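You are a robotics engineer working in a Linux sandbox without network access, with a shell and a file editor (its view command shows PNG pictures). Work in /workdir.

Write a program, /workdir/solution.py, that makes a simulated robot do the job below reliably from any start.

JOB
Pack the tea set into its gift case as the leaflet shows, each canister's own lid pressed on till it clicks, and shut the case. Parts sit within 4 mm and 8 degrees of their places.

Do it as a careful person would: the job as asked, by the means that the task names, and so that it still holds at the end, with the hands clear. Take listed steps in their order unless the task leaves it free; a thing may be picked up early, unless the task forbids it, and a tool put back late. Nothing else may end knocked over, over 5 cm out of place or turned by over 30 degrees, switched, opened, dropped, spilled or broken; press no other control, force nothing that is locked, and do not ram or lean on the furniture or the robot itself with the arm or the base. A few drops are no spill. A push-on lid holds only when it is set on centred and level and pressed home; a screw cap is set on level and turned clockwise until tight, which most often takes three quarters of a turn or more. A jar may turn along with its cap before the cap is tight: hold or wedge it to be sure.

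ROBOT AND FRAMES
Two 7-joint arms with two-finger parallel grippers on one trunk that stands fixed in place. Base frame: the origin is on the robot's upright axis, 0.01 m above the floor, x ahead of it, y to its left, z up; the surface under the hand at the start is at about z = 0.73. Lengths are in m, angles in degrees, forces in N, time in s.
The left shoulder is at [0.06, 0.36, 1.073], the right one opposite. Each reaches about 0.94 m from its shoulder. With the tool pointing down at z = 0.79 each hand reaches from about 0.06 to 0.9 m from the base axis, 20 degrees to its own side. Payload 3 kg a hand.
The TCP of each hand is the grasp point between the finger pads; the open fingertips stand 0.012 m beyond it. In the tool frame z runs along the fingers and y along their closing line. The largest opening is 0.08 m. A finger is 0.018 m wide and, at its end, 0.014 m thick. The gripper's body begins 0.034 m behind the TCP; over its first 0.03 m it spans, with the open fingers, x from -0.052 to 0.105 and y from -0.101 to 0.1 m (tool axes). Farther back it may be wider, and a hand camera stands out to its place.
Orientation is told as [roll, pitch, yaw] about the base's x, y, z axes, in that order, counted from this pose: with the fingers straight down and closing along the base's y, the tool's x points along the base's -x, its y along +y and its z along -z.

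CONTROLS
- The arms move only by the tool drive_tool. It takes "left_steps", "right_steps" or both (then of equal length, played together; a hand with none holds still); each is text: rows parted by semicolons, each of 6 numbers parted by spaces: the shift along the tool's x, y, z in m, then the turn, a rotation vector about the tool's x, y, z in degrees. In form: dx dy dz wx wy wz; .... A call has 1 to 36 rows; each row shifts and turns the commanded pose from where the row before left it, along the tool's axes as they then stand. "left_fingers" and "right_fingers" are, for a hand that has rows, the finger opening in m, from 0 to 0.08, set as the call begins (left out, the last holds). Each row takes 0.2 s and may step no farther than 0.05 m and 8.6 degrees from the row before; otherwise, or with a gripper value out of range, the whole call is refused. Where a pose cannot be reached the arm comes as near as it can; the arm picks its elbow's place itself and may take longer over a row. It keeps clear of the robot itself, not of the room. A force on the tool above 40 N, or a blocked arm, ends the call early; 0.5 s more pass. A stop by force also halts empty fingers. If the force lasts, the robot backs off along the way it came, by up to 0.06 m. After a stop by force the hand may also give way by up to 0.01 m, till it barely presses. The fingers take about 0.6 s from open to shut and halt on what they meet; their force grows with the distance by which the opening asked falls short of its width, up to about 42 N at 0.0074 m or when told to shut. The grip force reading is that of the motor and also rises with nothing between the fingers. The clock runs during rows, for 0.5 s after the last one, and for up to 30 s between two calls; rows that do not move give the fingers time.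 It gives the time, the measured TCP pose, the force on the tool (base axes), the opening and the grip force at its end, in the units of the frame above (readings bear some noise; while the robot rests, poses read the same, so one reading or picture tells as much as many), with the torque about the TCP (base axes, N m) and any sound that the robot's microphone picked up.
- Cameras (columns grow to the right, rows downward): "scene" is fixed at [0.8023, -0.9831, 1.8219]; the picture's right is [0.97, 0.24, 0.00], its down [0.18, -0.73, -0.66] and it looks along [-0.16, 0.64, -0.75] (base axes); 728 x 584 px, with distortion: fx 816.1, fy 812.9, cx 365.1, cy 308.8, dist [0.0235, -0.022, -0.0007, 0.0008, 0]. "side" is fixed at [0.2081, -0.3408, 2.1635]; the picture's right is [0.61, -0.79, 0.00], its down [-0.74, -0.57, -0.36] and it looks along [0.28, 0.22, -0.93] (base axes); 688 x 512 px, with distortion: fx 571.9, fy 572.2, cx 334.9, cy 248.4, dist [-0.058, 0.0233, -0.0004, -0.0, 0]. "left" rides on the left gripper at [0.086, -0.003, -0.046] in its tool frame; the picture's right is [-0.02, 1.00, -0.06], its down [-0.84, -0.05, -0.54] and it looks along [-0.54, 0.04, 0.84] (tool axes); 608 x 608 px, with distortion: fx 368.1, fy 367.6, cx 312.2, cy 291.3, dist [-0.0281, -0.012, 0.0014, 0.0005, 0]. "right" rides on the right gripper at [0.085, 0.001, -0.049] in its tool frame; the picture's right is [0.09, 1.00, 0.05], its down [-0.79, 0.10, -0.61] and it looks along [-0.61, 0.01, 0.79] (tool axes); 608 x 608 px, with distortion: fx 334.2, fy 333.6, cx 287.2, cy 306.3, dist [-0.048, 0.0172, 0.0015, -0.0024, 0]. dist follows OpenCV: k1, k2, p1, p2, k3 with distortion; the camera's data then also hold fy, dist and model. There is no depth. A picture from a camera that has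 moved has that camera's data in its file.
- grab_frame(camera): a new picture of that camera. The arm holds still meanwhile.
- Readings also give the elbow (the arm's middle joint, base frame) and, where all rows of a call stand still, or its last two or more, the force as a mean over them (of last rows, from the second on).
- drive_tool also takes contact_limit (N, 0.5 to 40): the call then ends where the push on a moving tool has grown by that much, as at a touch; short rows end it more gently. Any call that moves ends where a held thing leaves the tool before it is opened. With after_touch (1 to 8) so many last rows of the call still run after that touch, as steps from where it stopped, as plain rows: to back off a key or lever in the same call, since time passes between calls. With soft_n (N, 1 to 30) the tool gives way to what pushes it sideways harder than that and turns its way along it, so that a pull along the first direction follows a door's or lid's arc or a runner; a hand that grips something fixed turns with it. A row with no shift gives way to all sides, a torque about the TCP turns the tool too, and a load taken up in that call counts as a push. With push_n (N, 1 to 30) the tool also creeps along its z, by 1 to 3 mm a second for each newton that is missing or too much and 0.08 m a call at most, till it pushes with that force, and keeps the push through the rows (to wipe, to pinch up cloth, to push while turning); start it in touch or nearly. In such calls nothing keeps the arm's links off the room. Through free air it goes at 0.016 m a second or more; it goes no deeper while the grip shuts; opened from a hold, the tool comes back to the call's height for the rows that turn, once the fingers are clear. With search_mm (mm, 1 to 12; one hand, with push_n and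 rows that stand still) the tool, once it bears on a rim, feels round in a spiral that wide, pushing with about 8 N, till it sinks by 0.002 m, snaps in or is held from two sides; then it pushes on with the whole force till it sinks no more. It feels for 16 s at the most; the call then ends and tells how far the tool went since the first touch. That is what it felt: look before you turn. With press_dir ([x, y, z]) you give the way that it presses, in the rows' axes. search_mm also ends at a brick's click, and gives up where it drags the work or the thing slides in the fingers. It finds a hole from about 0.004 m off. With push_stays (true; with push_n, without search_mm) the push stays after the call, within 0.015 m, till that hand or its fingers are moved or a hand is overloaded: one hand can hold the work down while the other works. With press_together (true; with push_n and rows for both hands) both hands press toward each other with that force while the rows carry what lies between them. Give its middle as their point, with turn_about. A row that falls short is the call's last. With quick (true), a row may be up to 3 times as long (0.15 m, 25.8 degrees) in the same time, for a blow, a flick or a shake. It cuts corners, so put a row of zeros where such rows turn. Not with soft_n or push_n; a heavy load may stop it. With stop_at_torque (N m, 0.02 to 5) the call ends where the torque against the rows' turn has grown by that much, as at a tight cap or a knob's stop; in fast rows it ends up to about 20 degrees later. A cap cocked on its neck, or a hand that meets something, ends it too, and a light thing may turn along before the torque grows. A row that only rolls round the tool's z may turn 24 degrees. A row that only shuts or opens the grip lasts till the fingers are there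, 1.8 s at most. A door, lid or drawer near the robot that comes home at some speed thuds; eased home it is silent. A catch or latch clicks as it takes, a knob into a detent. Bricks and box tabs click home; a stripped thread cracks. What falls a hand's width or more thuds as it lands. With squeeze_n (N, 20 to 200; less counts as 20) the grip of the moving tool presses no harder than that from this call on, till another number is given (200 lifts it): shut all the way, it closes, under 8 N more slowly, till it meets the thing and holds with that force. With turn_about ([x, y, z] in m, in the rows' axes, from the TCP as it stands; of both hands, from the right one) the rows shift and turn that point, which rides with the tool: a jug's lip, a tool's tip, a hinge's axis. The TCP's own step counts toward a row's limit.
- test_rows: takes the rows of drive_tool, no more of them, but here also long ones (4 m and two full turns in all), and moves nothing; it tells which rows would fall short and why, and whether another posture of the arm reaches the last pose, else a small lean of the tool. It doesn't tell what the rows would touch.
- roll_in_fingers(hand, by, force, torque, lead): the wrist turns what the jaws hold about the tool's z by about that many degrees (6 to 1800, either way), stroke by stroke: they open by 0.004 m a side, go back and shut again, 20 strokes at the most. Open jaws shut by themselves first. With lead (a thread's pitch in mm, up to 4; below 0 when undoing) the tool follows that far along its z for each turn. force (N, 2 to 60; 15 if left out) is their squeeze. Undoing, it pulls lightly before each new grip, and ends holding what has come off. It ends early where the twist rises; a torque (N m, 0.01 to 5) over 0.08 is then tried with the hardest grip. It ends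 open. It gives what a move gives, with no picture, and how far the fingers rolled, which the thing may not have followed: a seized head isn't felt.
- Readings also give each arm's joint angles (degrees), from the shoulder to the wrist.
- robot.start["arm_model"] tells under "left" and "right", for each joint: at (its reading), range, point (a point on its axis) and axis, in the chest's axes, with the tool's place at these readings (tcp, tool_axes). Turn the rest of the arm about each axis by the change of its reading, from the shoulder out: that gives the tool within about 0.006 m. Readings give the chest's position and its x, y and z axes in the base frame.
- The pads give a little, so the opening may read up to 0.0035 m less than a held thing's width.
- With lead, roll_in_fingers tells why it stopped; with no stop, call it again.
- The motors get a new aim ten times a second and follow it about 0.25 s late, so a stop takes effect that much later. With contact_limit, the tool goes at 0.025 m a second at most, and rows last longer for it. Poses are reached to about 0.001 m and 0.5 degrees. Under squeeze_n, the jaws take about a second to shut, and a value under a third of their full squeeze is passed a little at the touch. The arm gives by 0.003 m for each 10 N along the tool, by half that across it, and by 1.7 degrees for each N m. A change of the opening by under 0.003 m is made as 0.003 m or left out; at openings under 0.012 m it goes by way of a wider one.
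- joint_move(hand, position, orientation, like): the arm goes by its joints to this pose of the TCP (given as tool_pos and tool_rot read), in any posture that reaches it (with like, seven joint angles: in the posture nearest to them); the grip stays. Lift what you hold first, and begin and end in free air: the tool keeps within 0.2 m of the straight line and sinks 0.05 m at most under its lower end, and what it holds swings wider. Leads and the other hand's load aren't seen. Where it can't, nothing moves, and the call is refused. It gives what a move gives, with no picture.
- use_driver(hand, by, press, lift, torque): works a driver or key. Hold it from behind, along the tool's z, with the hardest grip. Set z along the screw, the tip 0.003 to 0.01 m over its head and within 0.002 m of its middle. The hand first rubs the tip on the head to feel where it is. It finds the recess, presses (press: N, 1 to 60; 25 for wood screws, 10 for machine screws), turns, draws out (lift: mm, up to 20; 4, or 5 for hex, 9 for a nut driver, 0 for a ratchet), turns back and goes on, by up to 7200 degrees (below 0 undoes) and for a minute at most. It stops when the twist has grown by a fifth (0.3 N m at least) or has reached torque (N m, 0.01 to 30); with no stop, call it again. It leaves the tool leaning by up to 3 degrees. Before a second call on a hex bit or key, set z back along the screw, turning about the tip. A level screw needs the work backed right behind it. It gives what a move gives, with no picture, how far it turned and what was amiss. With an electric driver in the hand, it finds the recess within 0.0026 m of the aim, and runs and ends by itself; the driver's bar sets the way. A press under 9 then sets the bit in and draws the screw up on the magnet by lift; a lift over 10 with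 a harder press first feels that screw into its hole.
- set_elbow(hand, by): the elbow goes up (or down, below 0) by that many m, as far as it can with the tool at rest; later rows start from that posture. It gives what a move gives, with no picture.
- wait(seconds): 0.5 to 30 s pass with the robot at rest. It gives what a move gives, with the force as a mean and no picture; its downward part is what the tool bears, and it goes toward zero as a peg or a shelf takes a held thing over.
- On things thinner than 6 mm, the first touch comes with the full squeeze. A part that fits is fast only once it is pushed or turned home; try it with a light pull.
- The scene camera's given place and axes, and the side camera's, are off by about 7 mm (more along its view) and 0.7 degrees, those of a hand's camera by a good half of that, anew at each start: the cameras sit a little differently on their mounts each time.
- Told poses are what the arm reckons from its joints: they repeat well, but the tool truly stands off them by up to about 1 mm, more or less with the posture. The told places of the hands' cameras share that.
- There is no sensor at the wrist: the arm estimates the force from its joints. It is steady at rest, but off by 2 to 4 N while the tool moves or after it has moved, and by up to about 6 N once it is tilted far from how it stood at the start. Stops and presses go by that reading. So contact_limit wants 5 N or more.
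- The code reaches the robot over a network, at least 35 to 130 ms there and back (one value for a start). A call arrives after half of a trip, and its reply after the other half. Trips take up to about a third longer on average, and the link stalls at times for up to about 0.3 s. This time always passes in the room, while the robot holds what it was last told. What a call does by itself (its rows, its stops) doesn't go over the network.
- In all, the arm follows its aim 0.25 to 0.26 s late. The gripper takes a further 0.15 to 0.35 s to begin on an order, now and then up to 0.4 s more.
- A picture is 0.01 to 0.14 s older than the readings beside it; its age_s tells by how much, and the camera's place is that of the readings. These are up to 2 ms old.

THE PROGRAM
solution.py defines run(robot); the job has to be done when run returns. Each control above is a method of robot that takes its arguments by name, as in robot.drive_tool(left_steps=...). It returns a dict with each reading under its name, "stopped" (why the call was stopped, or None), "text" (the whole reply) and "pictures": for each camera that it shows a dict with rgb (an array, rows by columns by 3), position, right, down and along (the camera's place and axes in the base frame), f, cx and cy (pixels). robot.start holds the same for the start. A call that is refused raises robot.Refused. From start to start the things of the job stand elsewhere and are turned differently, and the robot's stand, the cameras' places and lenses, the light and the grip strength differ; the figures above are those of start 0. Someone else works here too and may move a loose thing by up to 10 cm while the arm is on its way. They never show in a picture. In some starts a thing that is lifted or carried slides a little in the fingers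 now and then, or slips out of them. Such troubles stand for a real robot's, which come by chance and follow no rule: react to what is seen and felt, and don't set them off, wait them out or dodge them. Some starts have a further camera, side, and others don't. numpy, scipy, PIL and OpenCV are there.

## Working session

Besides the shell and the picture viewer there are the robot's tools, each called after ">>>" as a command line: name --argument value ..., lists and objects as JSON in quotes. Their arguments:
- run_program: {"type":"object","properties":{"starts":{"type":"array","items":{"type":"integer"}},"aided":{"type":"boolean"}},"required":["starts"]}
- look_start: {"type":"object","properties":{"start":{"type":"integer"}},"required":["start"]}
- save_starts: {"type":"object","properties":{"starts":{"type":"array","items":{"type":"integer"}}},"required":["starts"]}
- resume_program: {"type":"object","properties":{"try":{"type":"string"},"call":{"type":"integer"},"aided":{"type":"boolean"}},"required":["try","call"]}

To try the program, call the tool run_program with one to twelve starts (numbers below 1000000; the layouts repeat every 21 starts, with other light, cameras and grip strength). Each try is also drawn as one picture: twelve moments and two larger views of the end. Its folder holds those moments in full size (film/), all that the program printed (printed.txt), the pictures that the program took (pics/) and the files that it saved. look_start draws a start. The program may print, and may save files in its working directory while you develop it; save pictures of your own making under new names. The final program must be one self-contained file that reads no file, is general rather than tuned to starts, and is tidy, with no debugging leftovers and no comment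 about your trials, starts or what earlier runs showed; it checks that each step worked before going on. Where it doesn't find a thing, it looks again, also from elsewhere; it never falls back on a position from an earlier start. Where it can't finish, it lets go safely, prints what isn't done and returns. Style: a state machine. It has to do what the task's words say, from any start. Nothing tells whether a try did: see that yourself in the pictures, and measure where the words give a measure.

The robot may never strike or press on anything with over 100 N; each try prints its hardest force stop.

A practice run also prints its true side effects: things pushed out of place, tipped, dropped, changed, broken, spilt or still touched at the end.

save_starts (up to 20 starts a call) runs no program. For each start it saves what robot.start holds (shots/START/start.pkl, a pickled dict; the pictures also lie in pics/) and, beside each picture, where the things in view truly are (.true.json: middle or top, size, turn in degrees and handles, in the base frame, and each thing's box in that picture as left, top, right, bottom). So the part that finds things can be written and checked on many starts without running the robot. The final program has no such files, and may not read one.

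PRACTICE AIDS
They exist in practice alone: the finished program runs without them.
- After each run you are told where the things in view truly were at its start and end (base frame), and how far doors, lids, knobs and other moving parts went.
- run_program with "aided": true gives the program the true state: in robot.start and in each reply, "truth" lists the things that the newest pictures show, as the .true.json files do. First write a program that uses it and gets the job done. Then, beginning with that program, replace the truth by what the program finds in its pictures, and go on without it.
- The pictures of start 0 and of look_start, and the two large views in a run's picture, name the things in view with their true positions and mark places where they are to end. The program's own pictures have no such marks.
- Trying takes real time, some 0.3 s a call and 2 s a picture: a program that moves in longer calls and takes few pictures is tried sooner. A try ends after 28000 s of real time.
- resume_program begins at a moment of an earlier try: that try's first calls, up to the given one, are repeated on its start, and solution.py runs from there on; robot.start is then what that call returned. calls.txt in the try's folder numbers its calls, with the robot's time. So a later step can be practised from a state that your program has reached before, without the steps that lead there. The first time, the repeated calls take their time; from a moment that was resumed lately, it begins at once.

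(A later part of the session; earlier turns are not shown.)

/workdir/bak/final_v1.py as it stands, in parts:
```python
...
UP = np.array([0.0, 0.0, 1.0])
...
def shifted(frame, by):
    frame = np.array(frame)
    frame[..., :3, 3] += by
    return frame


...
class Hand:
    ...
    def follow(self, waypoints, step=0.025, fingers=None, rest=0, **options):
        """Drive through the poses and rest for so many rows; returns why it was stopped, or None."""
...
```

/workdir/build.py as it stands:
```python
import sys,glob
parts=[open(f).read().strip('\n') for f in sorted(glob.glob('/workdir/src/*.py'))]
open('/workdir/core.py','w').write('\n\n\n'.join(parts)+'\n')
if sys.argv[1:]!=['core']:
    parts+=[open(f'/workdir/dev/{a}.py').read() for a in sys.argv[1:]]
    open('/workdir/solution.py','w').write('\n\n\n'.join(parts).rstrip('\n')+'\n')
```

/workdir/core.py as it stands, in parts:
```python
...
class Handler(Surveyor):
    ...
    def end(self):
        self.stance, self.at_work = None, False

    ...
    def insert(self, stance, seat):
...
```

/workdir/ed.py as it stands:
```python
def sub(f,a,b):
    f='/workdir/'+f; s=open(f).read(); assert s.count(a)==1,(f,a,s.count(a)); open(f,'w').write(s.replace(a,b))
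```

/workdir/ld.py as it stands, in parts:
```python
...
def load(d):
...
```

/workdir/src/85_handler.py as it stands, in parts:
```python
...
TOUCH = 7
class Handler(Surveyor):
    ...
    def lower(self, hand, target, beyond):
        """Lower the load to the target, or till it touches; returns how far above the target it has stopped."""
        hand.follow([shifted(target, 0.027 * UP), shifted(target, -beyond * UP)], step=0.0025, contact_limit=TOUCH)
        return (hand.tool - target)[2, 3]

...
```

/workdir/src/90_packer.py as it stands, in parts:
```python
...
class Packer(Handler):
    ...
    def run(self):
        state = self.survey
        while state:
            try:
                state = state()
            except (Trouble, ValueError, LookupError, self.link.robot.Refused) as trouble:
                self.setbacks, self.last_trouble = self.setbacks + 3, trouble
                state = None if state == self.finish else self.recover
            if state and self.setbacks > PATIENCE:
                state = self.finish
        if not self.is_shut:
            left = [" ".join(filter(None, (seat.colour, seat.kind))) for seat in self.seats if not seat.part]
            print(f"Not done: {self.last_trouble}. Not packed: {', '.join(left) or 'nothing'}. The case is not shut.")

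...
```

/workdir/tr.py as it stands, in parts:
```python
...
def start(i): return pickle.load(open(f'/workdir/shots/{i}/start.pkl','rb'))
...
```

```bash
cd /workdir && cat > seq.py <<'EOF'
import glob,json,os,sys,re,numpy as np
def rd(d):
    C=[l.split() for l in open(d+'/calls.txt')]; t=np.array([0]+[float(c[1]) for c in C]); s=' '+''.join(c[3][0] for c in C)
    fs=sorted([f for f in glob.glob(d+'/pics/*.json') if not os.path.basename(f).startswith('000')],key=lambda f:int(os.path.basename(f).split('_')[0]))
    g=[n for n,c in enumerate(s) if c=='g']; assert len(g)==len(fs),(len(g),len(fs))
    return t,s,dict(zip(g,fs))
if __name__=='__main__':
  for d in sorted(sum([glob.glob(f'runs/{p}*') for p in sys.argv[1:]],[])):
    t,s,F=rd(d); P={n:np.array(json.load(open(f))['position']) for n,f in F.items()}
    first=min(n for n in P if n>2); ov=[n for n in sorted(P) if np.linalg.norm(P[n]-P[first])<.003]
    print(d[-10:],'overviews',[(n,s[n-18:n]) for n in ov[1:-1]])
EOF
python3 seq.py 028 029; python3 - <<'EOF'
import sys; sys.path.insert(0,'/workdir')
from seq import *
t,s,F=rd('/workdir/runs/029_start78')
for m in re.finditer('d[dg]*',s): print(m.start(),m.group(),[round(float(t[n]-t[n-1]),1) for n in range(m.start(),m.end()) if s[n]=='d'])
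EOF
```

```text
28_start20 overviews []
28_start72 overviews [(62, 'gjgjgjgjgdgdddddjj'), (209, 'dddjjjjgdgdddjjjjj')]
28_start73 overviews [(226, 'jgjgjjgjjjjgdgddjj')]
28_start74 overviews [(405, 'gjjgjjjjgdgdddjjjj'), (486, 'jjjjjjgdgdddddjjjj'), (552, 'jgjjjjgdgdddddjjjj')]
28_start75 overviews [(119, 'dddgjjjjjgdgddjjjj')]
28_start76 overviews [(63, 'jgjgjgjjjjgdgddjjj'), (106, 'gjgjgjgjgdgdddjjjj')]
29_start77 overviews [(97, 'gjjgjgjjjjgdgddjjj')]
29_start78 overviews []
29_start79 overviews []
29_start81 overviews [(171, 'dddgjjjgdgdddddjjj'), (342, 'gdddjjjjgdgdddddjj'), (415, 'gdddjgdgdddjgddjjj'), (558, 'dddgjjjjgdgdddddjj')]
29_start82 overviews [(218, 'gjgjgjjgjjgdgddjjj')]
29_start84 overviews [(116, 'jgjgjgjjjgdgddjjjj')]
29_start85 overviews [(83, 'gjgjgjjgjjgdgddjjj')]
29_start86 overviews [(491, 'gjjgjjjjjgdgdddjjj')]
3 dd [1.0, 1.3]
58 dgddd [2.7, 2.2, 1.4, 1.8]
66 ddddg [2.1, 3.2, 1.5, 1.6]
76 dgddd [3.2, 1.7, 1.3, 1.8]
83 ddddg [2.1, 3.2, 1.4, 1.5]
90 dgddd [3.3, 1.7, 1.4, 1.7]
97 ddddg [1.5, 3.2, 1.3, 1.6]
107 dgddd [3.3, 1.7, 1.3, 1.8]
114 ddddg [1.4, 3.2, 1.3, 1.6]
124 ddddddd [2.8, 3.2, 1.1, 5.0, 3.9, 1.9, 1.4]
157 dgddd [3.1, 2.2, 1.6, 1.9]
166 dgddd [1.6, 3.9, 1.6, 1.6]
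176 dgddd [3.3, 2.2, 1.6, 1.8]
185 dgddd [1.5, 4.1, 1.4, 1.5]
208 dgddd [3.4, 1.4, 1.6, 1.8]
217 dgddd [1.7, 3.9, 1.4, 1.6]
238 dgddd [3.4, 1.4, 1.4, 1.8]
246 dgddd [2.2, 3.7, 1.6, 1.6]
263 dgddd [3.6, 1.6, 1.4, 1.8]
271 dgddd [1.7, 3.5, 1.4, 1.6]
278 dgddd [4.4, 1.6, 1.4, 1.8]
285 dgddd [1.4, 3.7, 1.2, 1.6]
293 dgddd [3.5, 1.7, 1.5, 1.8]
301 dgddd [1.7, 3.6, 1.2, 1.6]
310 dgddd [3.4, 1.8, 1.4, 1.8]
317 dgddd [1.7, 3.8, 1.3, 1.6]
327 dgddd [3.2, 1.6, 1.4, 1.8]
336 dgddd [1.7, 3.6, 1.2, 1.6]
346 dgddd [1.5, 3.6, 1.8, 1.7]
355 ddddg [1.6, 3.1, 1.2, 1.6]
362 dgddd [3.2, 1.7, 1.3, 1.8]
370 dgddd [1.5, 3.8, 1.2, 1.5]
392 dgddd [2.6, 2.2, 1.6, 1.7]
401 dgddd [1.4, 3.9, 1.4, 1.6]
412 dgddd [2.6, 2.3, 1.3, 1.8]
421 dgddd [1.7, 3.8, 1.3, 1.6]
430 dgddd [2.4, 2.4, 1.4, 1.8]
440 dgddd [1.7, 3.6, 1.4, 1.7]
459 dgddd [3.6, 1.7, 1.3, 1.8]
469 dgdddddddd [1.5, 4.0, 1.6, 1.6, 1.6, 2.3, 2.2, 0.9, 1.2]
495 dgddd [3.6, 1.6, 1.4, 1.7]
502 dgdddddddd [1.7, 3.7, 1.4, 1.5, 1.6, 2.1, 2.2, 1.0, 1.1]
525 dgddd [3.2, 1.6, 1.4, 1.8]
533 dgdddddddd [2.3, 3.7, 1.2, 1.5, 1.7, 2.1, 2.2, 1.0, 1.2]
559 ddddddddd [1.2, 2.4, 1.9, 7.8, 2.2, 6.7, 1.4, 1.2, 0.7]
```

```bash
cd /workdir && python3 - <<'EOF'
import glob,pickle,numpy as np,collections
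R=collections.defaultdict(list)
for d in sorted(sum([glob.glob(f'runs/{p}*') for p in ('020','021','022','024','025','026','027')],[])):
    try: log=pickle.load(open(d+'/log.pkl','rb'))
    except Exception: continue
    st={int(l.split()[0]):l.split()[2] for l in open(d+'/out.txt') if ' == ' in l}
    for n,(name,kw,r) in enumerate(log):
        if name=='drive_tool' and isinstance(r,dict):
            h='left' if 'left_steps' in kw else 'right'; f=np.array(r[h+'_ft_force'])
            R[(st[max(k for k in st if k<n)],tuple(k for k in kw if not k.endswith('steps') and not k.endswith('fingers')))].append((round(float(np.linalg.norm(f)),1),d[5:],n,f.round().tolist()))
for k,v in R.items():
    v.sort(reverse=True)
    if v[0][0]>12: print(k,len(v),'median',v[len(v)//2][0],v[:3])
EOF
python3 - <<'EOF'
import sys; sys.path.insert(0,'/workdir')
from seq import *
for d in sorted(glob.glob('/workdir/runs/02[89]*')):
    t,s,F=rd(d); m=list(re.finditer('d{7,}',s))[-1]; print(d[-2:],m.start(),np.diff(t[m.start()-1:m.end()]).round(1))
EOF
```

```text
('pack', ('push_n', 'press_dir')) 75 median 26.9 [(29.4, '022_start54', 503, [-9.0, -6.0, 28.0]), (29.1, '025_start64', 606, [-11.0, 3.0, 27.0]), (29.0, '022_start52', 447, [-10.0, -6.0, 27.0])]
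('shut', ()) 174 median 3.0 [(13.4, '025_start60', 678, [6.0, 6.0, 10.0]), (12.5, '020_start45', 518, [-1.0, -9.0, 8.0]), (10.5, '020_start48', 466, [-2.0, -6.0, 8.0])]
20 503 [1.2 2.4 1.9 7.8 2.2 6.7 1.4 1.2 0.9]
72 649 [1.6 2.3 2.3 7.7 2.2 6.5 2.2 1.2 0.7]
73 667 [1.1 2.4 2.1 7.8 2.1 6.5 1.4 1.1 0.8]
74 764 [1.2 2.4 2.3 7.7 2.2 6.8 1.8 1.2 0.8]
75 654 [1.9 2.4 1.6 7.8 2.2 6.3 1.8 1.2 0.8]
76 595 [1.2 2.4 1.9 7.8 2.2 6.7 1.8 1.2 0.7]
77 598 [1.9 2.4 1.9 7.8 2.2 6.5 2.7 1.1 0.8]
78 559 [1.2 2.4 1.9 7.8 2.2 6.7 1.4 1.2 0.7]
79 536 [1.1 2.4 2.7 7.8 2.1 6.6 1.7 1.2 0.8]
81 758 [1.2 2.3 2.  7.8 2.2 6.6 2.2 1.2 0.7]
82 639 [1.7 2.3 1.7 7.8 2.1 7.  1.7 1.2 0.7]
84 539 [1.1 2.4 1.6 7.9 2.1 6.6 1.2 1.2 0.7]
85 536 [1.4 2.4 1.8 7.8 2.2 7.  2.2 1.2 0.8]
86 624 [1.  2.4 2.5 7.8 2.2 7.1 3.  1.2 0.8]
```

```bash
cd /workdir && cat > solution.py <<'EOF'
def run(robot):
    s = robot.start
    print({k: s.get(k) for k in ("time", "stopped", "heard", "left_ft_force", "right_ft_force")})
EOF
```

```text
(no output)
```

>>> resume_program --try "029_start78" --call 471

```text
start 78: the program ran to its end; ended at 837 s after 0 calls; force stops 1, the hardest at 40 N; side effects: set tin lid0 is still touched; picture: runs/030_start78/film.png
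truly, at the start (base frame, m): wooden gift case middle [0.627, 0.009, 0.762], turned -109.0 degrees; small clay teapot middle [0.388, 0.203, 0.769], turned 102.0 degrees; small clay lid middle [0.507, 0.492, 0.758], turned -169.0 degrees; green serving beaker middle [0.539, -0.186, 0.773], turned 178.0 degrees; tea strainer middle [0.752, -0.354, 0.759], turned 133.0 degrees; white tasting cup middle [0.747, 0.317, 0.766], turned -89.0 degrees; white tasting cup middle [0.445, 0.349, 0.766], turned 168.0 degrees; white tasting cup middle [0.743, 0.212, 0.766], turned 126.0 degrees; green tasting cup middle [0.894, -0.041, 0.766], turned 34.0 degrees; green tasting cup middle [0.821, 0.165, 0.766], turned -95.0 degrees; green tasting cup middle [0.547, -0.317, 0.766], turned -151.0 degrees; red tea canister middle [0.66, -0.248, 0.775], turned -32.0 degrees; black tea canister middle [0.73, 0.434, 0.775], turned -29.0 degrees; blue tea canister middle [0.664, 0.221, 0.775], turned -56.0 degrees; red canister lid middle [0.819, -0.151, 0.754], turned -124.0 degrees; black canister lid middle [0.401, -0.221, 0.754], turned 138.0 degrees
truly, at the end (base frame, m): wooden gift case middle [0.467, 0.089, 0.762], turned -109.0 degrees; small clay teapot middle [0.554, 0.143, 0.779], turned -108.0 degrees; small clay lid middle [0.555, 0.142, 0.809], turned -178.0 degrees; green serving beaker middle [0.518, 0.03, 0.783], turned 119.0 degrees; tea strainer middle [0.519, 0.03, 0.806], turned 165.0 degrees; white tasting cup middle [0.446, 0.062, 0.776], turned 93.0 degrees; white tasting cup middle [0.467, 0.128, 0.776], turned -140.0 degrees; white tasting cup middle [0.491, 0.195, 0.776], turned 57.0 degrees; green tasting cup middle [0.383, 0.083, 0.776], turned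 86.0 degrees; green tasting cup middle [0.427, 0.217, 0.776], turned 126.0 degrees; green tasting cup middle [0.406, 0.15, 0.776], turned -31.0 degrees; red tea canister middle [0.5, -0.039, 0.785], turned -100.0 degrees; black tea canister middle [0.431, -0.017, 0.785], turned -8.0 degrees; blue tea canister middle [0.363, 0.008, 0.785], turned 156.0 degrees; red canister lid middle [0.501, -0.039, 0.813], turned 57.0 degrees; black canister lid middle [0.401, -0.221, 0.754], turned 138.0 degrees
{'time': 836.9, 'stopped': "stopped in row 15 (right hand): the force on the tool changed by as much as was asked; the commanded pose now lies on the row's line, as far along as the tool got", 'heard': None, 'left_ft_force': [0.1, 0.4, -1.7], 'right_ft_force': [0.1, 0.9, 2.2]}
```

>>> resume_program --try "029_start78" --call 128

```text
start 78: the program ran to its end; ended at 251 s after 0 calls; force stops 0; side effects: set case is still touched; picture: runs/031_start78/film.png
truly, at the start (base frame, m): wooden gift case middle [0.627, 0.009, 0.762], turned -109.0 degrees; small clay teapot middle [0.388, 0.203, 0.769], turned 102.0 degrees; small clay lid middle [0.507, 0.492, 0.758], turned -169.0 degrees; green serving beaker middle [0.539, -0.186, 0.773], turned 178.0 degrees; tea strainer middle [0.752, -0.354, 0.759], turned 133.0 degrees; white tasting cup middle [0.747, 0.317, 0.766], turned -89.0 degrees; white tasting cup middle [0.445, 0.349, 0.766], turned 168.0 degrees; white tasting cup middle [0.743, 0.212, 0.766], turned 126.0 degrees; green tasting cup middle [0.894, -0.041, 0.766], turned 34.0 degrees; green tasting cup middle [0.821, 0.165, 0.766], turned -95.0 degrees; green tasting cup middle [0.547, -0.317, 0.766], turned -151.0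 degrees; red tea canister middle [0.66, -0.248, 0.775], turned -32.0 degrees; black tea canister middle [0.73, 0.434, 0.775], turned -29.0 degrees; blue tea canister middle [0.664, 0.221, 0.775], turned -56.0 degrees; red canister lid middle [0.819, -0.151, 0.754], turned -124.0 degrees; black canister lid middle [0.401, -0.221, 0.754], turned 138.0 degrees
truly, at the end (base frame, m): wooden gift case middle [0.467, 0.089, 0.763], turned -109.0 degrees; small clay teapot middle [0.63, -0.435, 0.769], turned 30.0 degrees; small clay lid middle [0.507, 0.492, 0.758], turned -169.0 degrees; green serving beaker middle [0.539, -0.186, 0.773], turned 178.0 degrees; tea strainer middle [0.752, -0.354, 0.759], turned 133.0 degrees; white tasting cup middle [0.747, 0.317, 0.766], turned -89.0 degrees; white tasting cup middle [0.445, 0.349, 0.766], turned 168.0 degrees; white tasting cup middle [0.299, -0.179, 0.766], turned 75.0 degrees; green tasting cup middle [0.894, -0.041, 0.766], turned 34.0 degrees; green tasting cup middle [0.644, 0.36, 0.766], turned -165.0 degrees; green tasting cup middle [0.547, -0.317, 0.766], turned -151.0 degrees; red tea canister middle [0.66, -0.248, 0.775], turned -32.0 degrees; black tea canister middle [0.73, 0.434, 0.775], turned -29.0 degrees; blue tea canister middle [0.664, 0.221, 0.775], turned -56.0 degrees; red canister lid middle [0.819, -0.151, 0.754], turned -124.0 degrees; black canister lid middle [0.401, -0.221, 0.754], turned 138.0 degrees
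{'time': 251.3, 'stopped': None, 'heard': None, 'left_ft_force': [0.5, -0.8, -1.8], 'right_ft_force': [1.8, -0.4, -3.1]}
```

>>> resume_program --try "029_start78" --call 349

```text
start 78: the program ran to its end; ended at 635 s after 0 calls; force stops 1, the hardest at 40 N; side effects: set cup3 is still touched; picture: runs/032_start78/film.png
truly, at the start (base frame, m): wooden gift case middle [0.627, 0.009, 0.762], turned -109.0 degrees; small clay teapot middle [0.388, 0.203, 0.769], turned 102.0 degrees; small clay lid middle [0.507, 0.492, 0.758], turned -169.0 degrees; green serving beaker middle [0.539, -0.186, 0.773], turned 178.0 degrees; tea strainer middle [0.752, -0.354, 0.759], turned 133.0 degrees; white tasting cup middle [0.747, 0.317, 0.766], turned -89.0 degrees; white tasting cup middle [0.445, 0.349, 0.766], turned 168.0 degrees; white tasting cup middle [0.743, 0.212, 0.766], turned 126.0 degrees; green tasting cup middle [0.894, -0.041, 0.766], turned 34.0 degrees; green tasting cup middle [0.821, 0.165, 0.766], turned -95.0 degrees; green tasting cup middle [0.547, -0.317, 0.766], turned -151.0 degrees; red tea canister middle [0.66, -0.248, 0.775], turned -32.0 degrees; black tea canister middle [0.73, 0.434, 0.775], turned -29.0 degrees; blue tea canister middle [0.664, 0.221, 0.775], turned -56.0 degrees; red canister lid middle [0.819, -0.151, 0.754], turned -124.0 degrees; black canister lid middle [0.401, -0.221, 0.754], turned 138.0 degrees
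truly, at the end (base frame, m): wooden gift case middle [0.467, 0.089, 0.762], turned -109.0 degrees; small clay teapot middle [0.554, 0.143, 0.779], turned -108.0 degrees; small clay lid middle [0.555, 0.142, 0.809], turned -178.0 degrees; green serving beaker middle [0.518, 0.03, 0.783], turned 119.0 degrees; tea strainer middle [0.519, 0.03, 0.806], turned 165.0 degrees; white tasting cup middle [0.446, 0.062, 0.776], turned 93.0 degrees; white tasting cup middle [0.467, 0.128, 0.776], turned -140.0 degrees; white tasting cup middle [0.491, 0.195, 0.776], turned 57.0 degrees; green tasting cup middle [0.894, -0.041, 0.766], turned 34.0 degrees; green tasting cup middle [0.427, 0.217, 0.776], turned 126.0 degrees; green tasting cup middle [0.406, 0.15, 0.776], turned -31.0 degrees; red tea canister middle [0.66, -0.248, 0.775], turned -32.0 degrees; black tea canister middle [0.73, 0.434, 0.775], turned -29.0 degrees; blue tea canister middle [0.664, 0.221, 0.775], turned -56.0 degrees; red canister lid middle [0.819, -0.151, 0.754], turned -124.0 degrees; black canister lid middle [0.401, -0.221, 0.754], turned 138.0 degrees
{'time': 635.4, 'stopped': None, 'heard': None, 'left_ft_force': [-0.7, 1.5, -1.0], 'right_ft_force': [-0.2, 0.4, 0.1]}
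```

>>> resume_program --try "029_start78" --call 248

```text
start 78: the program ran to its end; ended at 465 s after 0 calls; force stops 0; side effects: set pot lid is still touched; picture: runs/033_start78/film.png
truly, at the start (base frame, m): wooden gift case middle [0.627, 0.009, 0.762], turned -109.0 degrees; small clay teapot middle [0.388, 0.203, 0.769], turned 102.0 degrees; small clay lid middle [0.507, 0.492, 0.758], turned -169.0 degrees; green serving beaker middle [0.539, -0.186, 0.773], turned 178.0 degrees; tea strainer middle [0.752, -0.354, 0.759], turned 133.0 degrees; white tasting cup middle [0.747, 0.317, 0.766], turned -89.0 degrees; white tasting cup middle [0.445, 0.349, 0.766], turned 168.0 degrees; white tasting cup middle [0.743, 0.212, 0.766], turned 126.0 degrees; green tasting cup middle [0.894, -0.041, 0.766], turned 34.0 degrees; green tasting cup middle [0.821, 0.165, 0.766], turned -95.0 degrees; green tasting cup middle [0.547, -0.317, 0.766], turned -151.0 degrees; red tea canister middle [0.66, -0.248, 0.775], turned -32.0 degrees; black tea canister middle [0.73, 0.434, 0.775], turned -29.0 degrees; blue tea canister middle [0.664, 0.221, 0.775], turned -56.0 degrees; red canister lid middle [0.819, -0.151, 0.754], turned -124.0 degrees; black canister lid middle [0.401, -0.221, 0.754], turned 138.0 degrees
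truly, at the end (base frame, m): wooden gift case middle [0.467, 0.089, 0.762], turned -109.0 degrees; small clay teapot middle [0.554, 0.143, 0.779], turned -108.0 degrees; small clay lid middle [0.555, 0.142, 0.809], turned -178.0 degrees; green serving beaker middle [0.518, 0.03, 0.783], turned 119.0 degrees; tea strainer middle [0.519, 0.03, 0.806], turned 165.0 degrees; white tasting cup middle [0.747, 0.317, 0.766], turned -89.0 degrees; white tasting cup middle [0.445, 0.349, 0.766], turned 168.0 degrees; white tasting cup middle [0.299, -0.179, 0.766], turned 75.0 degrees; green tasting cup middle [0.894, -0.041, 0.766], turned 34.0 degrees; green tasting cup middle [0.644, 0.36, 0.766], turned -165.0 degrees; green tasting cup middle [0.547, -0.317, 0.766], turned -151.0 degrees; red tea canister middle [0.66, -0.248, 0.775], turned -32.0 degrees; black tea canister middle [0.73, 0.434, 0.775], turned -29.0 degrees; blue tea canister middle [0.664, 0.221, 0.775], turned -56.0 degrees; red canister lid middle [0.819, -0.151, 0.754], turned -124.0 degrees; black canister lid middle [0.401, -0.221, 0.754], turned 138.0 degrees
{'time': 464.9, 'stopped': None, 'heard': None, 'left_ft_force': [-1.3, -0.3, 3.8], 'right_ft_force': [0.5, 0.9, 0.9]}
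```

>>> resume_program --try "029_start78" --call 348

```text
start 78: the program ran to its end; ended at 634 s after 0 calls; force stops 1, the hardest at 40 N; side effects: the hand isn't clear of set cup3; picture: runs/034_start78/film.png
truly, at the start (base frame, m): wooden gift case middle [0.627, 0.009, 0.762], turned -109.0 degrees; small clay teapot middle [0.388, 0.203, 0.769], turned 102.0 degrees; small clay lid middle [0.507, 0.492, 0.758], turned -169.0 degrees; green serving beaker middle [0.539, -0.186, 0.773], turned 178.0 degrees; tea strainer middle [0.752, -0.354, 0.759], turned 133.0 degrees; white tasting cup middle [0.747, 0.317, 0.766], turned -89.0 degrees; white tasting cup middle [0.445, 0.349, 0.766], turned 168.0 degrees; white tasting cup middle [0.743, 0.212, 0.766], turned 126.0 degrees; green tasting cup middle [0.894, -0.041, 0.766], turned 34.0 degrees; green tasting cup middle [0.821, 0.165, 0.766], turned -95.0 degrees; green tasting cup middle [0.547, -0.317, 0.766], turned -151.0 degrees; red tea canister middle [0.66, -0.248, 0.775], turned -32.0 degrees; black tea canister middle [0.73, 0.434, 0.775], turned -29.0 degrees; blue tea canister middle [0.664, 0.221, 0.775], turned -56.0 degrees; red canister lid middle [0.819, -0.151, 0.754], turned -124.0 degrees; black canister lid middle [0.401, -0.221, 0.754], turned 138.0 degrees
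truly, at the end (base frame, m): wooden gift case middle [0.467, 0.089, 0.762], turned -109.0 degrees; small clay teapot middle [0.554, 0.143, 0.779], turned -108.0 degrees; small clay lid middle [0.555, 0.142, 0.809], turned -178.0 degrees; green serving beaker middle [0.518, 0.03, 0.783], turned 119.0 degrees; tea strainer middle [0.519, 0.03, 0.806], turned 165.0 degrees; white tasting cup middle [0.446, 0.062, 0.776], turned 93.0 degrees; white tasting cup middle [0.467, 0.128, 0.776], turned -140.0 degrees; white tasting cup middle [0.491, 0.195, 0.776], turned 57.0 degrees; green tasting cup middle [0.894, -0.041, 0.766], turned 34.0 degrees; green tasting cup middle [0.427, 0.217, 0.776], turned 126.0 degrees; green tasting cup middle [0.406, 0.15, 0.776], turned -31.0 degrees; red tea canister middle [0.66, -0.248, 0.775], turned -32.0 degrees; black tea canister middle [0.73, 0.434, 0.775], turned -29.0 degrees; blue tea canister middle [0.664, 0.221, 0.775], turned -56.0 degrees; red canister lid middle [0.819, -0.151, 0.754], turned -124.0 degrees; black canister lid middle [0.401, -0.221, 0.754], turned 138.0 degrees
{'time': 633.6, 'stopped': None, 'heard': None, 'left_ft_force': [-0.8, 1.6, -0.9], 'right_ft_force': [-0.4, 0.8, 0.0]}
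```

>>> resume_program --try "029_start78" --call 278

```text
start 78: the program ran to its end; ended at 517 s after 0 calls; force stops 0; side effects: the hand isn't clear of set cup1; picture: runs/035_start78/film.png
truly, at the start (base frame, m): wooden gift case middle [0.627, 0.009, 0.762], turned -109.0 degrees; small clay teapot middle [0.388, 0.203, 0.769], turned 102.0 degrees; small clay lid middle [0.507, 0.492, 0.758], turned -169.0 degrees; green serving beaker middle [0.539, -0.186, 0.773], turned 178.0 degrees; tea strainer middle [0.752, -0.354, 0.759], turned 133.0 degrees; white tasting cup middle [0.747, 0.317, 0.766], turned -89.0 degrees; white tasting cup middle [0.445, 0.349, 0.766], turned 168.0 degrees; white tasting cup middle [0.743, 0.212, 0.766], turned 126.0 degrees; green tasting cup middle [0.894, -0.041, 0.766], turned 34.0 degrees; green tasting cup middle [0.821, 0.165, 0.766], turned -95.0 degrees; green tasting cup middle [0.547, -0.317, 0.766], turned -151.0 degrees; red tea canister middle [0.66, -0.248, 0.775], turned -32.0 degrees; black tea canister middle [0.73, 0.434, 0.775], turned -29.0 degrees; blue tea canister middle [0.664, 0.221, 0.775], turned -56.0 degrees; red canister lid middle [0.819, -0.151, 0.754], turned -124.0 degrees; black canister lid middle [0.401, -0.221, 0.754], turned 138.0 degrees
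truly, at the end (base frame, m): wooden gift case middle [0.467, 0.089, 0.762], turned -109.0 degrees; small clay teapot middle [0.554, 0.143, 0.779], turned -108.0 degrees; small clay lid middle [0.555, 0.142, 0.809], turned -178.0 degrees; green serving beaker middle [0.518, 0.03, 0.783], turned 119.0 degrees; tea strainer middle [0.519, 0.03, 0.806], turned 165.0 degrees; white tasting cup middle [0.747, 0.317, 0.766], turned -89.0 degrees; white tasting cup middle [0.445, 0.349, 0.766], turned 168.0 degrees; white tasting cup middle [0.491, 0.195, 0.776], turned 57.0 degrees; green tasting cup middle [0.894, -0.041, 0.766], turned 34.0 degrees; green tasting cup middle [0.644, 0.36, 0.766], turned -165.0 degrees; green tasting cup middle [0.547, -0.317, 0.766], turned -151.0 degrees; red tea canister middle [0.66, -0.248, 0.775], turned -32.0 degrees; black tea canister middle [0.73, 0.434, 0.775], turned -29.0 degrees; blue tea canister middle [0.664, 0.221, 0.775], turned -56.0 degrees; red canister lid middle [0.819, -0.151, 0.754], turned -124.0 degrees; black canister lid middle [0.401, -0.221, 0.754], turned 138.0 degrees
{'time': 517.3, 'stopped': None, 'heard': None, 'left_ft_force': [0.2, -0.7, 0.6], 'right_ft_force': [-0.5, 1.1, 2.0]}
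```

```bash
cd /workdir; python3 - <<'EOF'
import sys; sys.path.insert(0,'/workdir')
from seq import *
t,s,F=rd('/workdir/runs/029_start78')
print(' '.join(f'{n}{s[n]}:{t[n]-t[n-1]:.1f}' for n in range(276,362)))
for n in F:
    if 276<n<350: j=json.load(open(F[n])); print(n,F[n][-14:],np.round(j['position'],3),np.round(j['along'],2))
EOF
```

```text
276j:2.8 277g:0.0 278d:4.4 279g:0.1 280d:1.6 281d:1.4 282d:1.8 283j:2.2 284g:0.1 285d:1.4 286g:0.1 287d:3.7 288d:1.2 289d:1.6 290j:1.9 291j:2.0 292g:0.0 293d:3.5 294g:0.0 295d:1.7 296d:1.5 297d:1.8 298j:2.4 299j:4.7 300g:0.1 301d:1.7 302g:0.0 303d:3.6 304d:1.2 305d:1.6 306j:2.0 307j:4.3 308j:1.3 309g:0.1 310d:3.4 311g:0.0 312d:1.8 313d:1.4 314d:1.8 315j:2.0 316g:0.0 317d:1.7 318g:0.1 319d:3.8 320d:1.3 321d:1.6 322j:2.0 323j:1.7 324j:1.8 325j:2.4 326g:0.1 327d:3.2 328g:0.1 329d:1.6 330d:1.4 331d:1.8 332j:2.1 333j:1.7 334j:1.9 335g:0.1 336d:1.7 337g:0.0 338d:3.6 339d:1.2 340d:1.6 341j:2.7 342j:3.8 343j:3.0 344j:1.9 345g:0.2 346d:1.5 347g:0.1 348d:3.6 349d:1.8 350d:1.7 351j:2.2 352j:1.5 353j:1.7 354j:1.0 355d:1.6 356d:3.1 357d:1.2 358d:1.6 359g:0.0 360j:2.3 361g:0.1
277 /315_left.json [0.379 0.348 0.93 ] [ 0.32 -0.04 -0.95]
279 /317_left.json [0.366 0.349 0.876] [ 0.32 -0.04 -0.95]
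284 /323_left.json [0.419 0.069 0.949] [ 0.23  0.22 -0.95]
286 /325_left.json [0.417 0.066 0.896] [ 0.23  0.22 -0.95]
292 /331_left.json [0.64  0.276 0.892] [ 0.65  0.2  -0.74]
294 /333_left.json [0.651 0.281 0.837] [ 0.65  0.2  -0.73]
300 /340_left.json [0.544 0.1   0.908] [-0.64 -0.22 -0.73]
302 /342_left.json [0.541 0.098 0.856] [-0.64 -0.22 -0.73]
309 /349_left.json [0.579 0.349 0.93 ] [ 0.32  0.01 -0.95]
311 /351_left.json [0.566 0.347 0.875] [ 0.32  0.01 -0.95]
316 /357_left.json [0.389 0.283 0.948] [ 0.13 -0.29 -0.95]
318 /359_left.json [0.387 0.286 0.895] [ 0.13 -0.29 -0.95]
326 367_right.json [ 0.458 -0.334  0.914] [ 0.49  0.05 -0.87]
328 369_right.json [ 0.458 -0.333  0.858] [ 0.49  0.05 -0.87]
335 377_right.json [0.465 0.081 0.93 ] [-0.29  0.39 -0.87]
337 379_right.json [0.466 0.08  0.877] [-0.29  0.39 -0.87]
345 387_right.json [ 0.884 -0.057  0.97 ] [ 0.29  0.47 -0.83]
347 389_right.json [ 0.889 -0.046  0.962] [ 0.28  0.47 -0.83]
```

>>> resume_program --try "029_start78" --call 319

```text
start 78: the program ran to its end; ended at 584 s after 0 calls; force stops 1, the hardest at 40 N; side effects: set cup4 is still touched; picture: runs/036_start78/film.png
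truly, at the start (base frame, m): wooden gift case middle [0.627, 0.009, 0.762], turned -109.0 degrees; small clay teapot middle [0.388, 0.203, 0.769], turned 102.0 degrees; small clay lid middle [0.507, 0.492, 0.758], turned -169.0 degrees; green serving beaker middle [0.539, -0.186, 0.773], turned 178.0 degrees; tea strainer middle [0.752, -0.354, 0.759], turned 133.0 degrees; white tasting cup middle [0.747, 0.317, 0.766], turned -89.0 degrees; white tasting cup middle [0.445, 0.349, 0.766], turned 168.0 degrees; white tasting cup middle [0.743, 0.212, 0.766], turned 126.0 degrees; green tasting cup middle [0.894, -0.041, 0.766], turned 34.0 degrees; green tasting cup middle [0.821, 0.165, 0.766], turned -95.0 degrees; green tasting cup middle [0.547, -0.317, 0.766], turned -151.0 degrees; red tea canister middle [0.66, -0.248, 0.775], turned -32.0 degrees; black tea canister middle [0.73, 0.434, 0.775], turned -29.0 degrees; blue tea canister middle [0.664, 0.221, 0.775], turned -56.0 degrees; red canister lid middle [0.819, -0.151, 0.754], turned -124.0 degrees; black canister lid middle [0.401, -0.221, 0.754], turned 138.0 degrees
truly, at the end (base frame, m): wooden gift case middle [0.467, 0.089, 0.762], turned -109.0 degrees; small clay teapot middle [0.554, 0.143, 0.779], turned -108.0 degrees; small clay lid middle [0.555, 0.142, 0.809], turned -178.0 degrees; green serving beaker middle [0.518, 0.03, 0.783], turned 119.0 degrees; tea strainer middle [0.519, 0.03, 0.806], turned 165.0 degrees; white tasting cup middle [0.446, 0.062, 0.776], turned 93.0 degrees; white tasting cup middle [0.467, 0.128, 0.776], turned -140.0 degrees; white tasting cup middle [0.491, 0.195, 0.776], turned 57.0 degrees; green tasting cup middle [0.894, -0.041, 0.766], turned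 34.0 degrees; green tasting cup middle [0.427, 0.217, 0.776], turned 126.0 degrees; green tasting cup middle [0.547, -0.317, 0.766], turned -151.0 degrees; red tea canister middle [0.66, -0.248, 0.775], turned -32.0 degrees; black tea canister middle [0.73, 0.434, 0.775], turned -29.0 degrees; blue tea canister middle [0.664, 0.221, 0.775], turned -56.0 degrees; red canister lid middle [0.819, -0.151, 0.754], turned -124.0 degrees; black canister lid middle [0.401, -0.221, 0.754], turned 138.0 degrees
{'time': 583.9, 'stopped': "stopped in row 14 (left hand): the force on the tool changed by as much as was asked; the commanded pose now lies on the row's line, as far along as the tool got", 'heard': None, 'left_ft_force': [0.6, 1.5, 0.4], 'right_ft_force': [0.2, 0.4, 1.9]}
```

>>> resume_program --try "029_start78" --call 301

```text
start 78: the program ran to its end; ended at 554 s after 0 calls; force stops 1, the hardest at 40 N; side effects: set cup0 is still touched; picture: runs/037_start78/film.png
truly, at the start (base frame, m): wooden gift case middle [0.627, 0.009, 0.762], turned -109.0 degrees; small clay teapot middle [0.388, 0.203, 0.769], turned 102.0 degrees; small clay lid middle [0.507, 0.492, 0.758], turned -169.0 degrees; green serving beaker middle [0.539, -0.186, 0.773], turned 178.0 degrees; tea strainer middle [0.752, -0.354, 0.759], turned 133.0 degrees; white tasting cup middle [0.747, 0.317, 0.766], turned -89.0 degrees; white tasting cup middle [0.445, 0.349, 0.766], turned 168.0 degrees; white tasting cup middle [0.743, 0.212, 0.766], turned 126.0 degrees; green tasting cup middle [0.894, -0.041, 0.766], turned 34.0 degrees; green tasting cup middle [0.821, 0.165, 0.766], turned -95.0 degrees; green tasting cup middle [0.547, -0.317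, 0.766], turned -151.0 degrees; red tea canister middle [0.66, -0.248, 0.775], turned -32.0 degrees; black tea canister middle [0.73, 0.434, 0.775], turned -29.0 degrees; blue tea canister middle [0.664, 0.221, 0.775], turned -56.0 degrees; red canister lid middle [0.819, -0.151, 0.754], turned -124.0 degrees; black canister lid middle [0.401, -0.221, 0.754], turned 138.0 degrees
truly, at the end (base frame, m): wooden gift case middle [0.467, 0.089, 0.762], turned -109.0 degrees; small clay teapot middle [0.554, 0.143, 0.779], turned -108.0 degrees; small clay lid middle [0.555, 0.142, 0.809], turned -178.0 degrees; green serving beaker middle [0.518, 0.03, 0.783], turned 119.0 degrees; tea strainer middle [0.519, 0.03, 0.806], turned 165.0 degrees; white tasting cup middle [0.446, 0.062, 0.808], turned 92.0 degrees; white tasting cup middle [0.467, 0.128, 0.776], turned -140.0 degrees; white tasting cup middle [0.491, 0.195, 0.776], turned 57.0 degrees; green tasting cup middle [0.894, -0.041, 0.766], turned 34.0 degrees; green tasting cup middle [0.644, 0.36, 0.766], turned -165.0 degrees; green tasting cup middle [0.547, -0.317, 0.766], turned -151.0 degrees; red tea canister middle [0.66, -0.248, 0.775], turned -32.0 degrees; black tea canister middle [0.73, 0.434, 0.775], turned -29.0 degrees; blue tea canister middle [0.664, 0.221, 0.775], turned -56.0 degrees; red canister lid middle [0.819, -0.151, 0.754], turned -124.0 degrees; black canister lid middle [0.401, -0.221, 0.754], turned 138.0 degrees
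{'time': 553.8, 'stopped': None, 'heard': None, 'left_ft_force': [1.0, 0.2, 0.0], 'right_ft_force': [-0.1, 0.3, 2.3]}
```

>>> resume_program --try "029_start78" --call 287

```text
start 78: the program ran to its end; ended at 530 s after 0 calls; force stops 1, the hardest at 40 N; side effects: set cup1 is still touched; picture: runs/038_start78/film.png
truly, at the start (base frame, m): wooden gift case middle [0.627, 0.009, 0.762], turned -109.0 degrees; small clay teapot middle [0.388, 0.203, 0.769], turned 102.0 degrees; small clay lid middle [0.507, 0.492, 0.758], turned -169.0 degrees; green serving beaker middle [0.539, -0.186, 0.773], turned 178.0 degrees; tea strainer middle [0.752, -0.354, 0.759], turned 133.0 degrees; white tasting cup middle [0.747, 0.317, 0.766], turned -89.0 degrees; white tasting cup middle [0.445, 0.349, 0.766], turned 168.0 degrees; white tasting cup middle [0.743, 0.212, 0.766], turned 126.0 degrees; green tasting cup middle [0.894, -0.041, 0.766], turned 34.0 degrees; green tasting cup middle [0.821, 0.165, 0.766], turned -95.0 degrees; green tasting cup middle [0.547, -0.317, 0.766], turned -151.0 degrees; red tea canister middle [0.66, -0.248, 0.775], turned -32.0 degrees; black tea canister middle [0.73, 0.434, 0.775], turned -29.0 degrees; blue tea canister middle [0.664, 0.221, 0.775], turned -56.0 degrees; red canister lid middle [0.819, -0.151, 0.754], turned -124.0 degrees; black canister lid middle [0.401, -0.221, 0.754], turned 138.0 degrees
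truly, at the end (base frame, m): wooden gift case middle [0.467, 0.089, 0.762], turned -109.0 degrees; small clay teapot middle [0.554, 0.143, 0.779], turned -108.0 degrees; small clay lid middle [0.555, 0.142, 0.809], turned -178.0 degrees; green serving beaker middle [0.518, 0.03, 0.783], turned 119.0 degrees; tea strainer middle [0.519, 0.03, 0.806], turned 165.0 degrees; white tasting cup middle [0.747, 0.317, 0.766], turned -89.0 degrees; white tasting cup middle [0.468, 0.128, 0.776], turned -141.0 degrees; white tasting cup middle [0.491, 0.195, 0.776], turned 57.0 degrees; green tasting cup middle [0.894, -0.041, 0.766], turned 34.0 degrees; green tasting cup middle [0.644, 0.36, 0.766], turned -165.0 degrees; green tasting cup middle [0.547, -0.317, 0.766], turned -151.0 degrees; red tea canister middle [0.66, -0.248, 0.775], turned -32.0 degrees; black tea canister middle [0.73, 0.434, 0.775], turned -29.0 degrees; blue tea canister middle [0.664, 0.221, 0.775], turned -56.0 degrees; red canister lid middle [0.819, -0.151, 0.754], turned -124.0 degrees; black canister lid middle [0.401, -0.221, 0.754], turned 138.0 degrees
{'time': 529.7, 'stopped': 'stopped in row 15 (left hand): the force on the tool passed its limit at 40 N (the readings are from after the stop); the commanded pose is now the measured one', 'heard': None, 'left_ft_force': [-0.3, -0.4, -1.5], 'right_ft_force': [0.6, 0.2, 2.1]}
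```

```bash
cd /workdir && cat > /tmp/e5.py <<'EOF'
import sys; sys.path.insert(0,'/workdir')
from ed import sub
sub('src/85_handler.py','''        hand.follow([shifted(target, 0.027 * UP), shifted(target, -beyond * UP)], step=0.0025, contact_limit=TOUCH)
''','''        heights = [0.027, *np.linspace(0.003, -beyond, 6)]  # short rows at the end make the touch gentle
        hand.follow([shifted(target, height * UP) for height in heights], step=0.0025, contact_limit=TOUCH)
''')
sub('src/90_packer.py','''                self.setbacks, self.last_trouble = self.setbacks + 3, trouble
''','''                print(f"Setback: {trouble}.")
                self.setbacks, self.last_trouble = self.setbacks + 3, trouble
''')
EOF
python3 /tmp/e5.py && python3 build.py && python3 -c "import solution" && diff solution.py bak/final_v1.py; cp solution.py bak/final_v2.py; df -h /workdir | tail -1
```

```text
2235,2236c2235
<         heights = [0.027, *np.linspace(0.003, -beyond, 6)]  # short rows at the end make the touch gentle
<         hand.follow([shifted(target, height * UP) for height in heights], step=0.0025, contact_limit=TOUCH)
---
>         hand.follow([shifted(target, 0.027 * UP), shifted(target, -beyond * UP)], step=0.0025, contact_limit=TOUCH)
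2374d2372
<                 print(f"Setback: {trouble}.")
/dev/vda        252G  8.3G   73G  11% /
```

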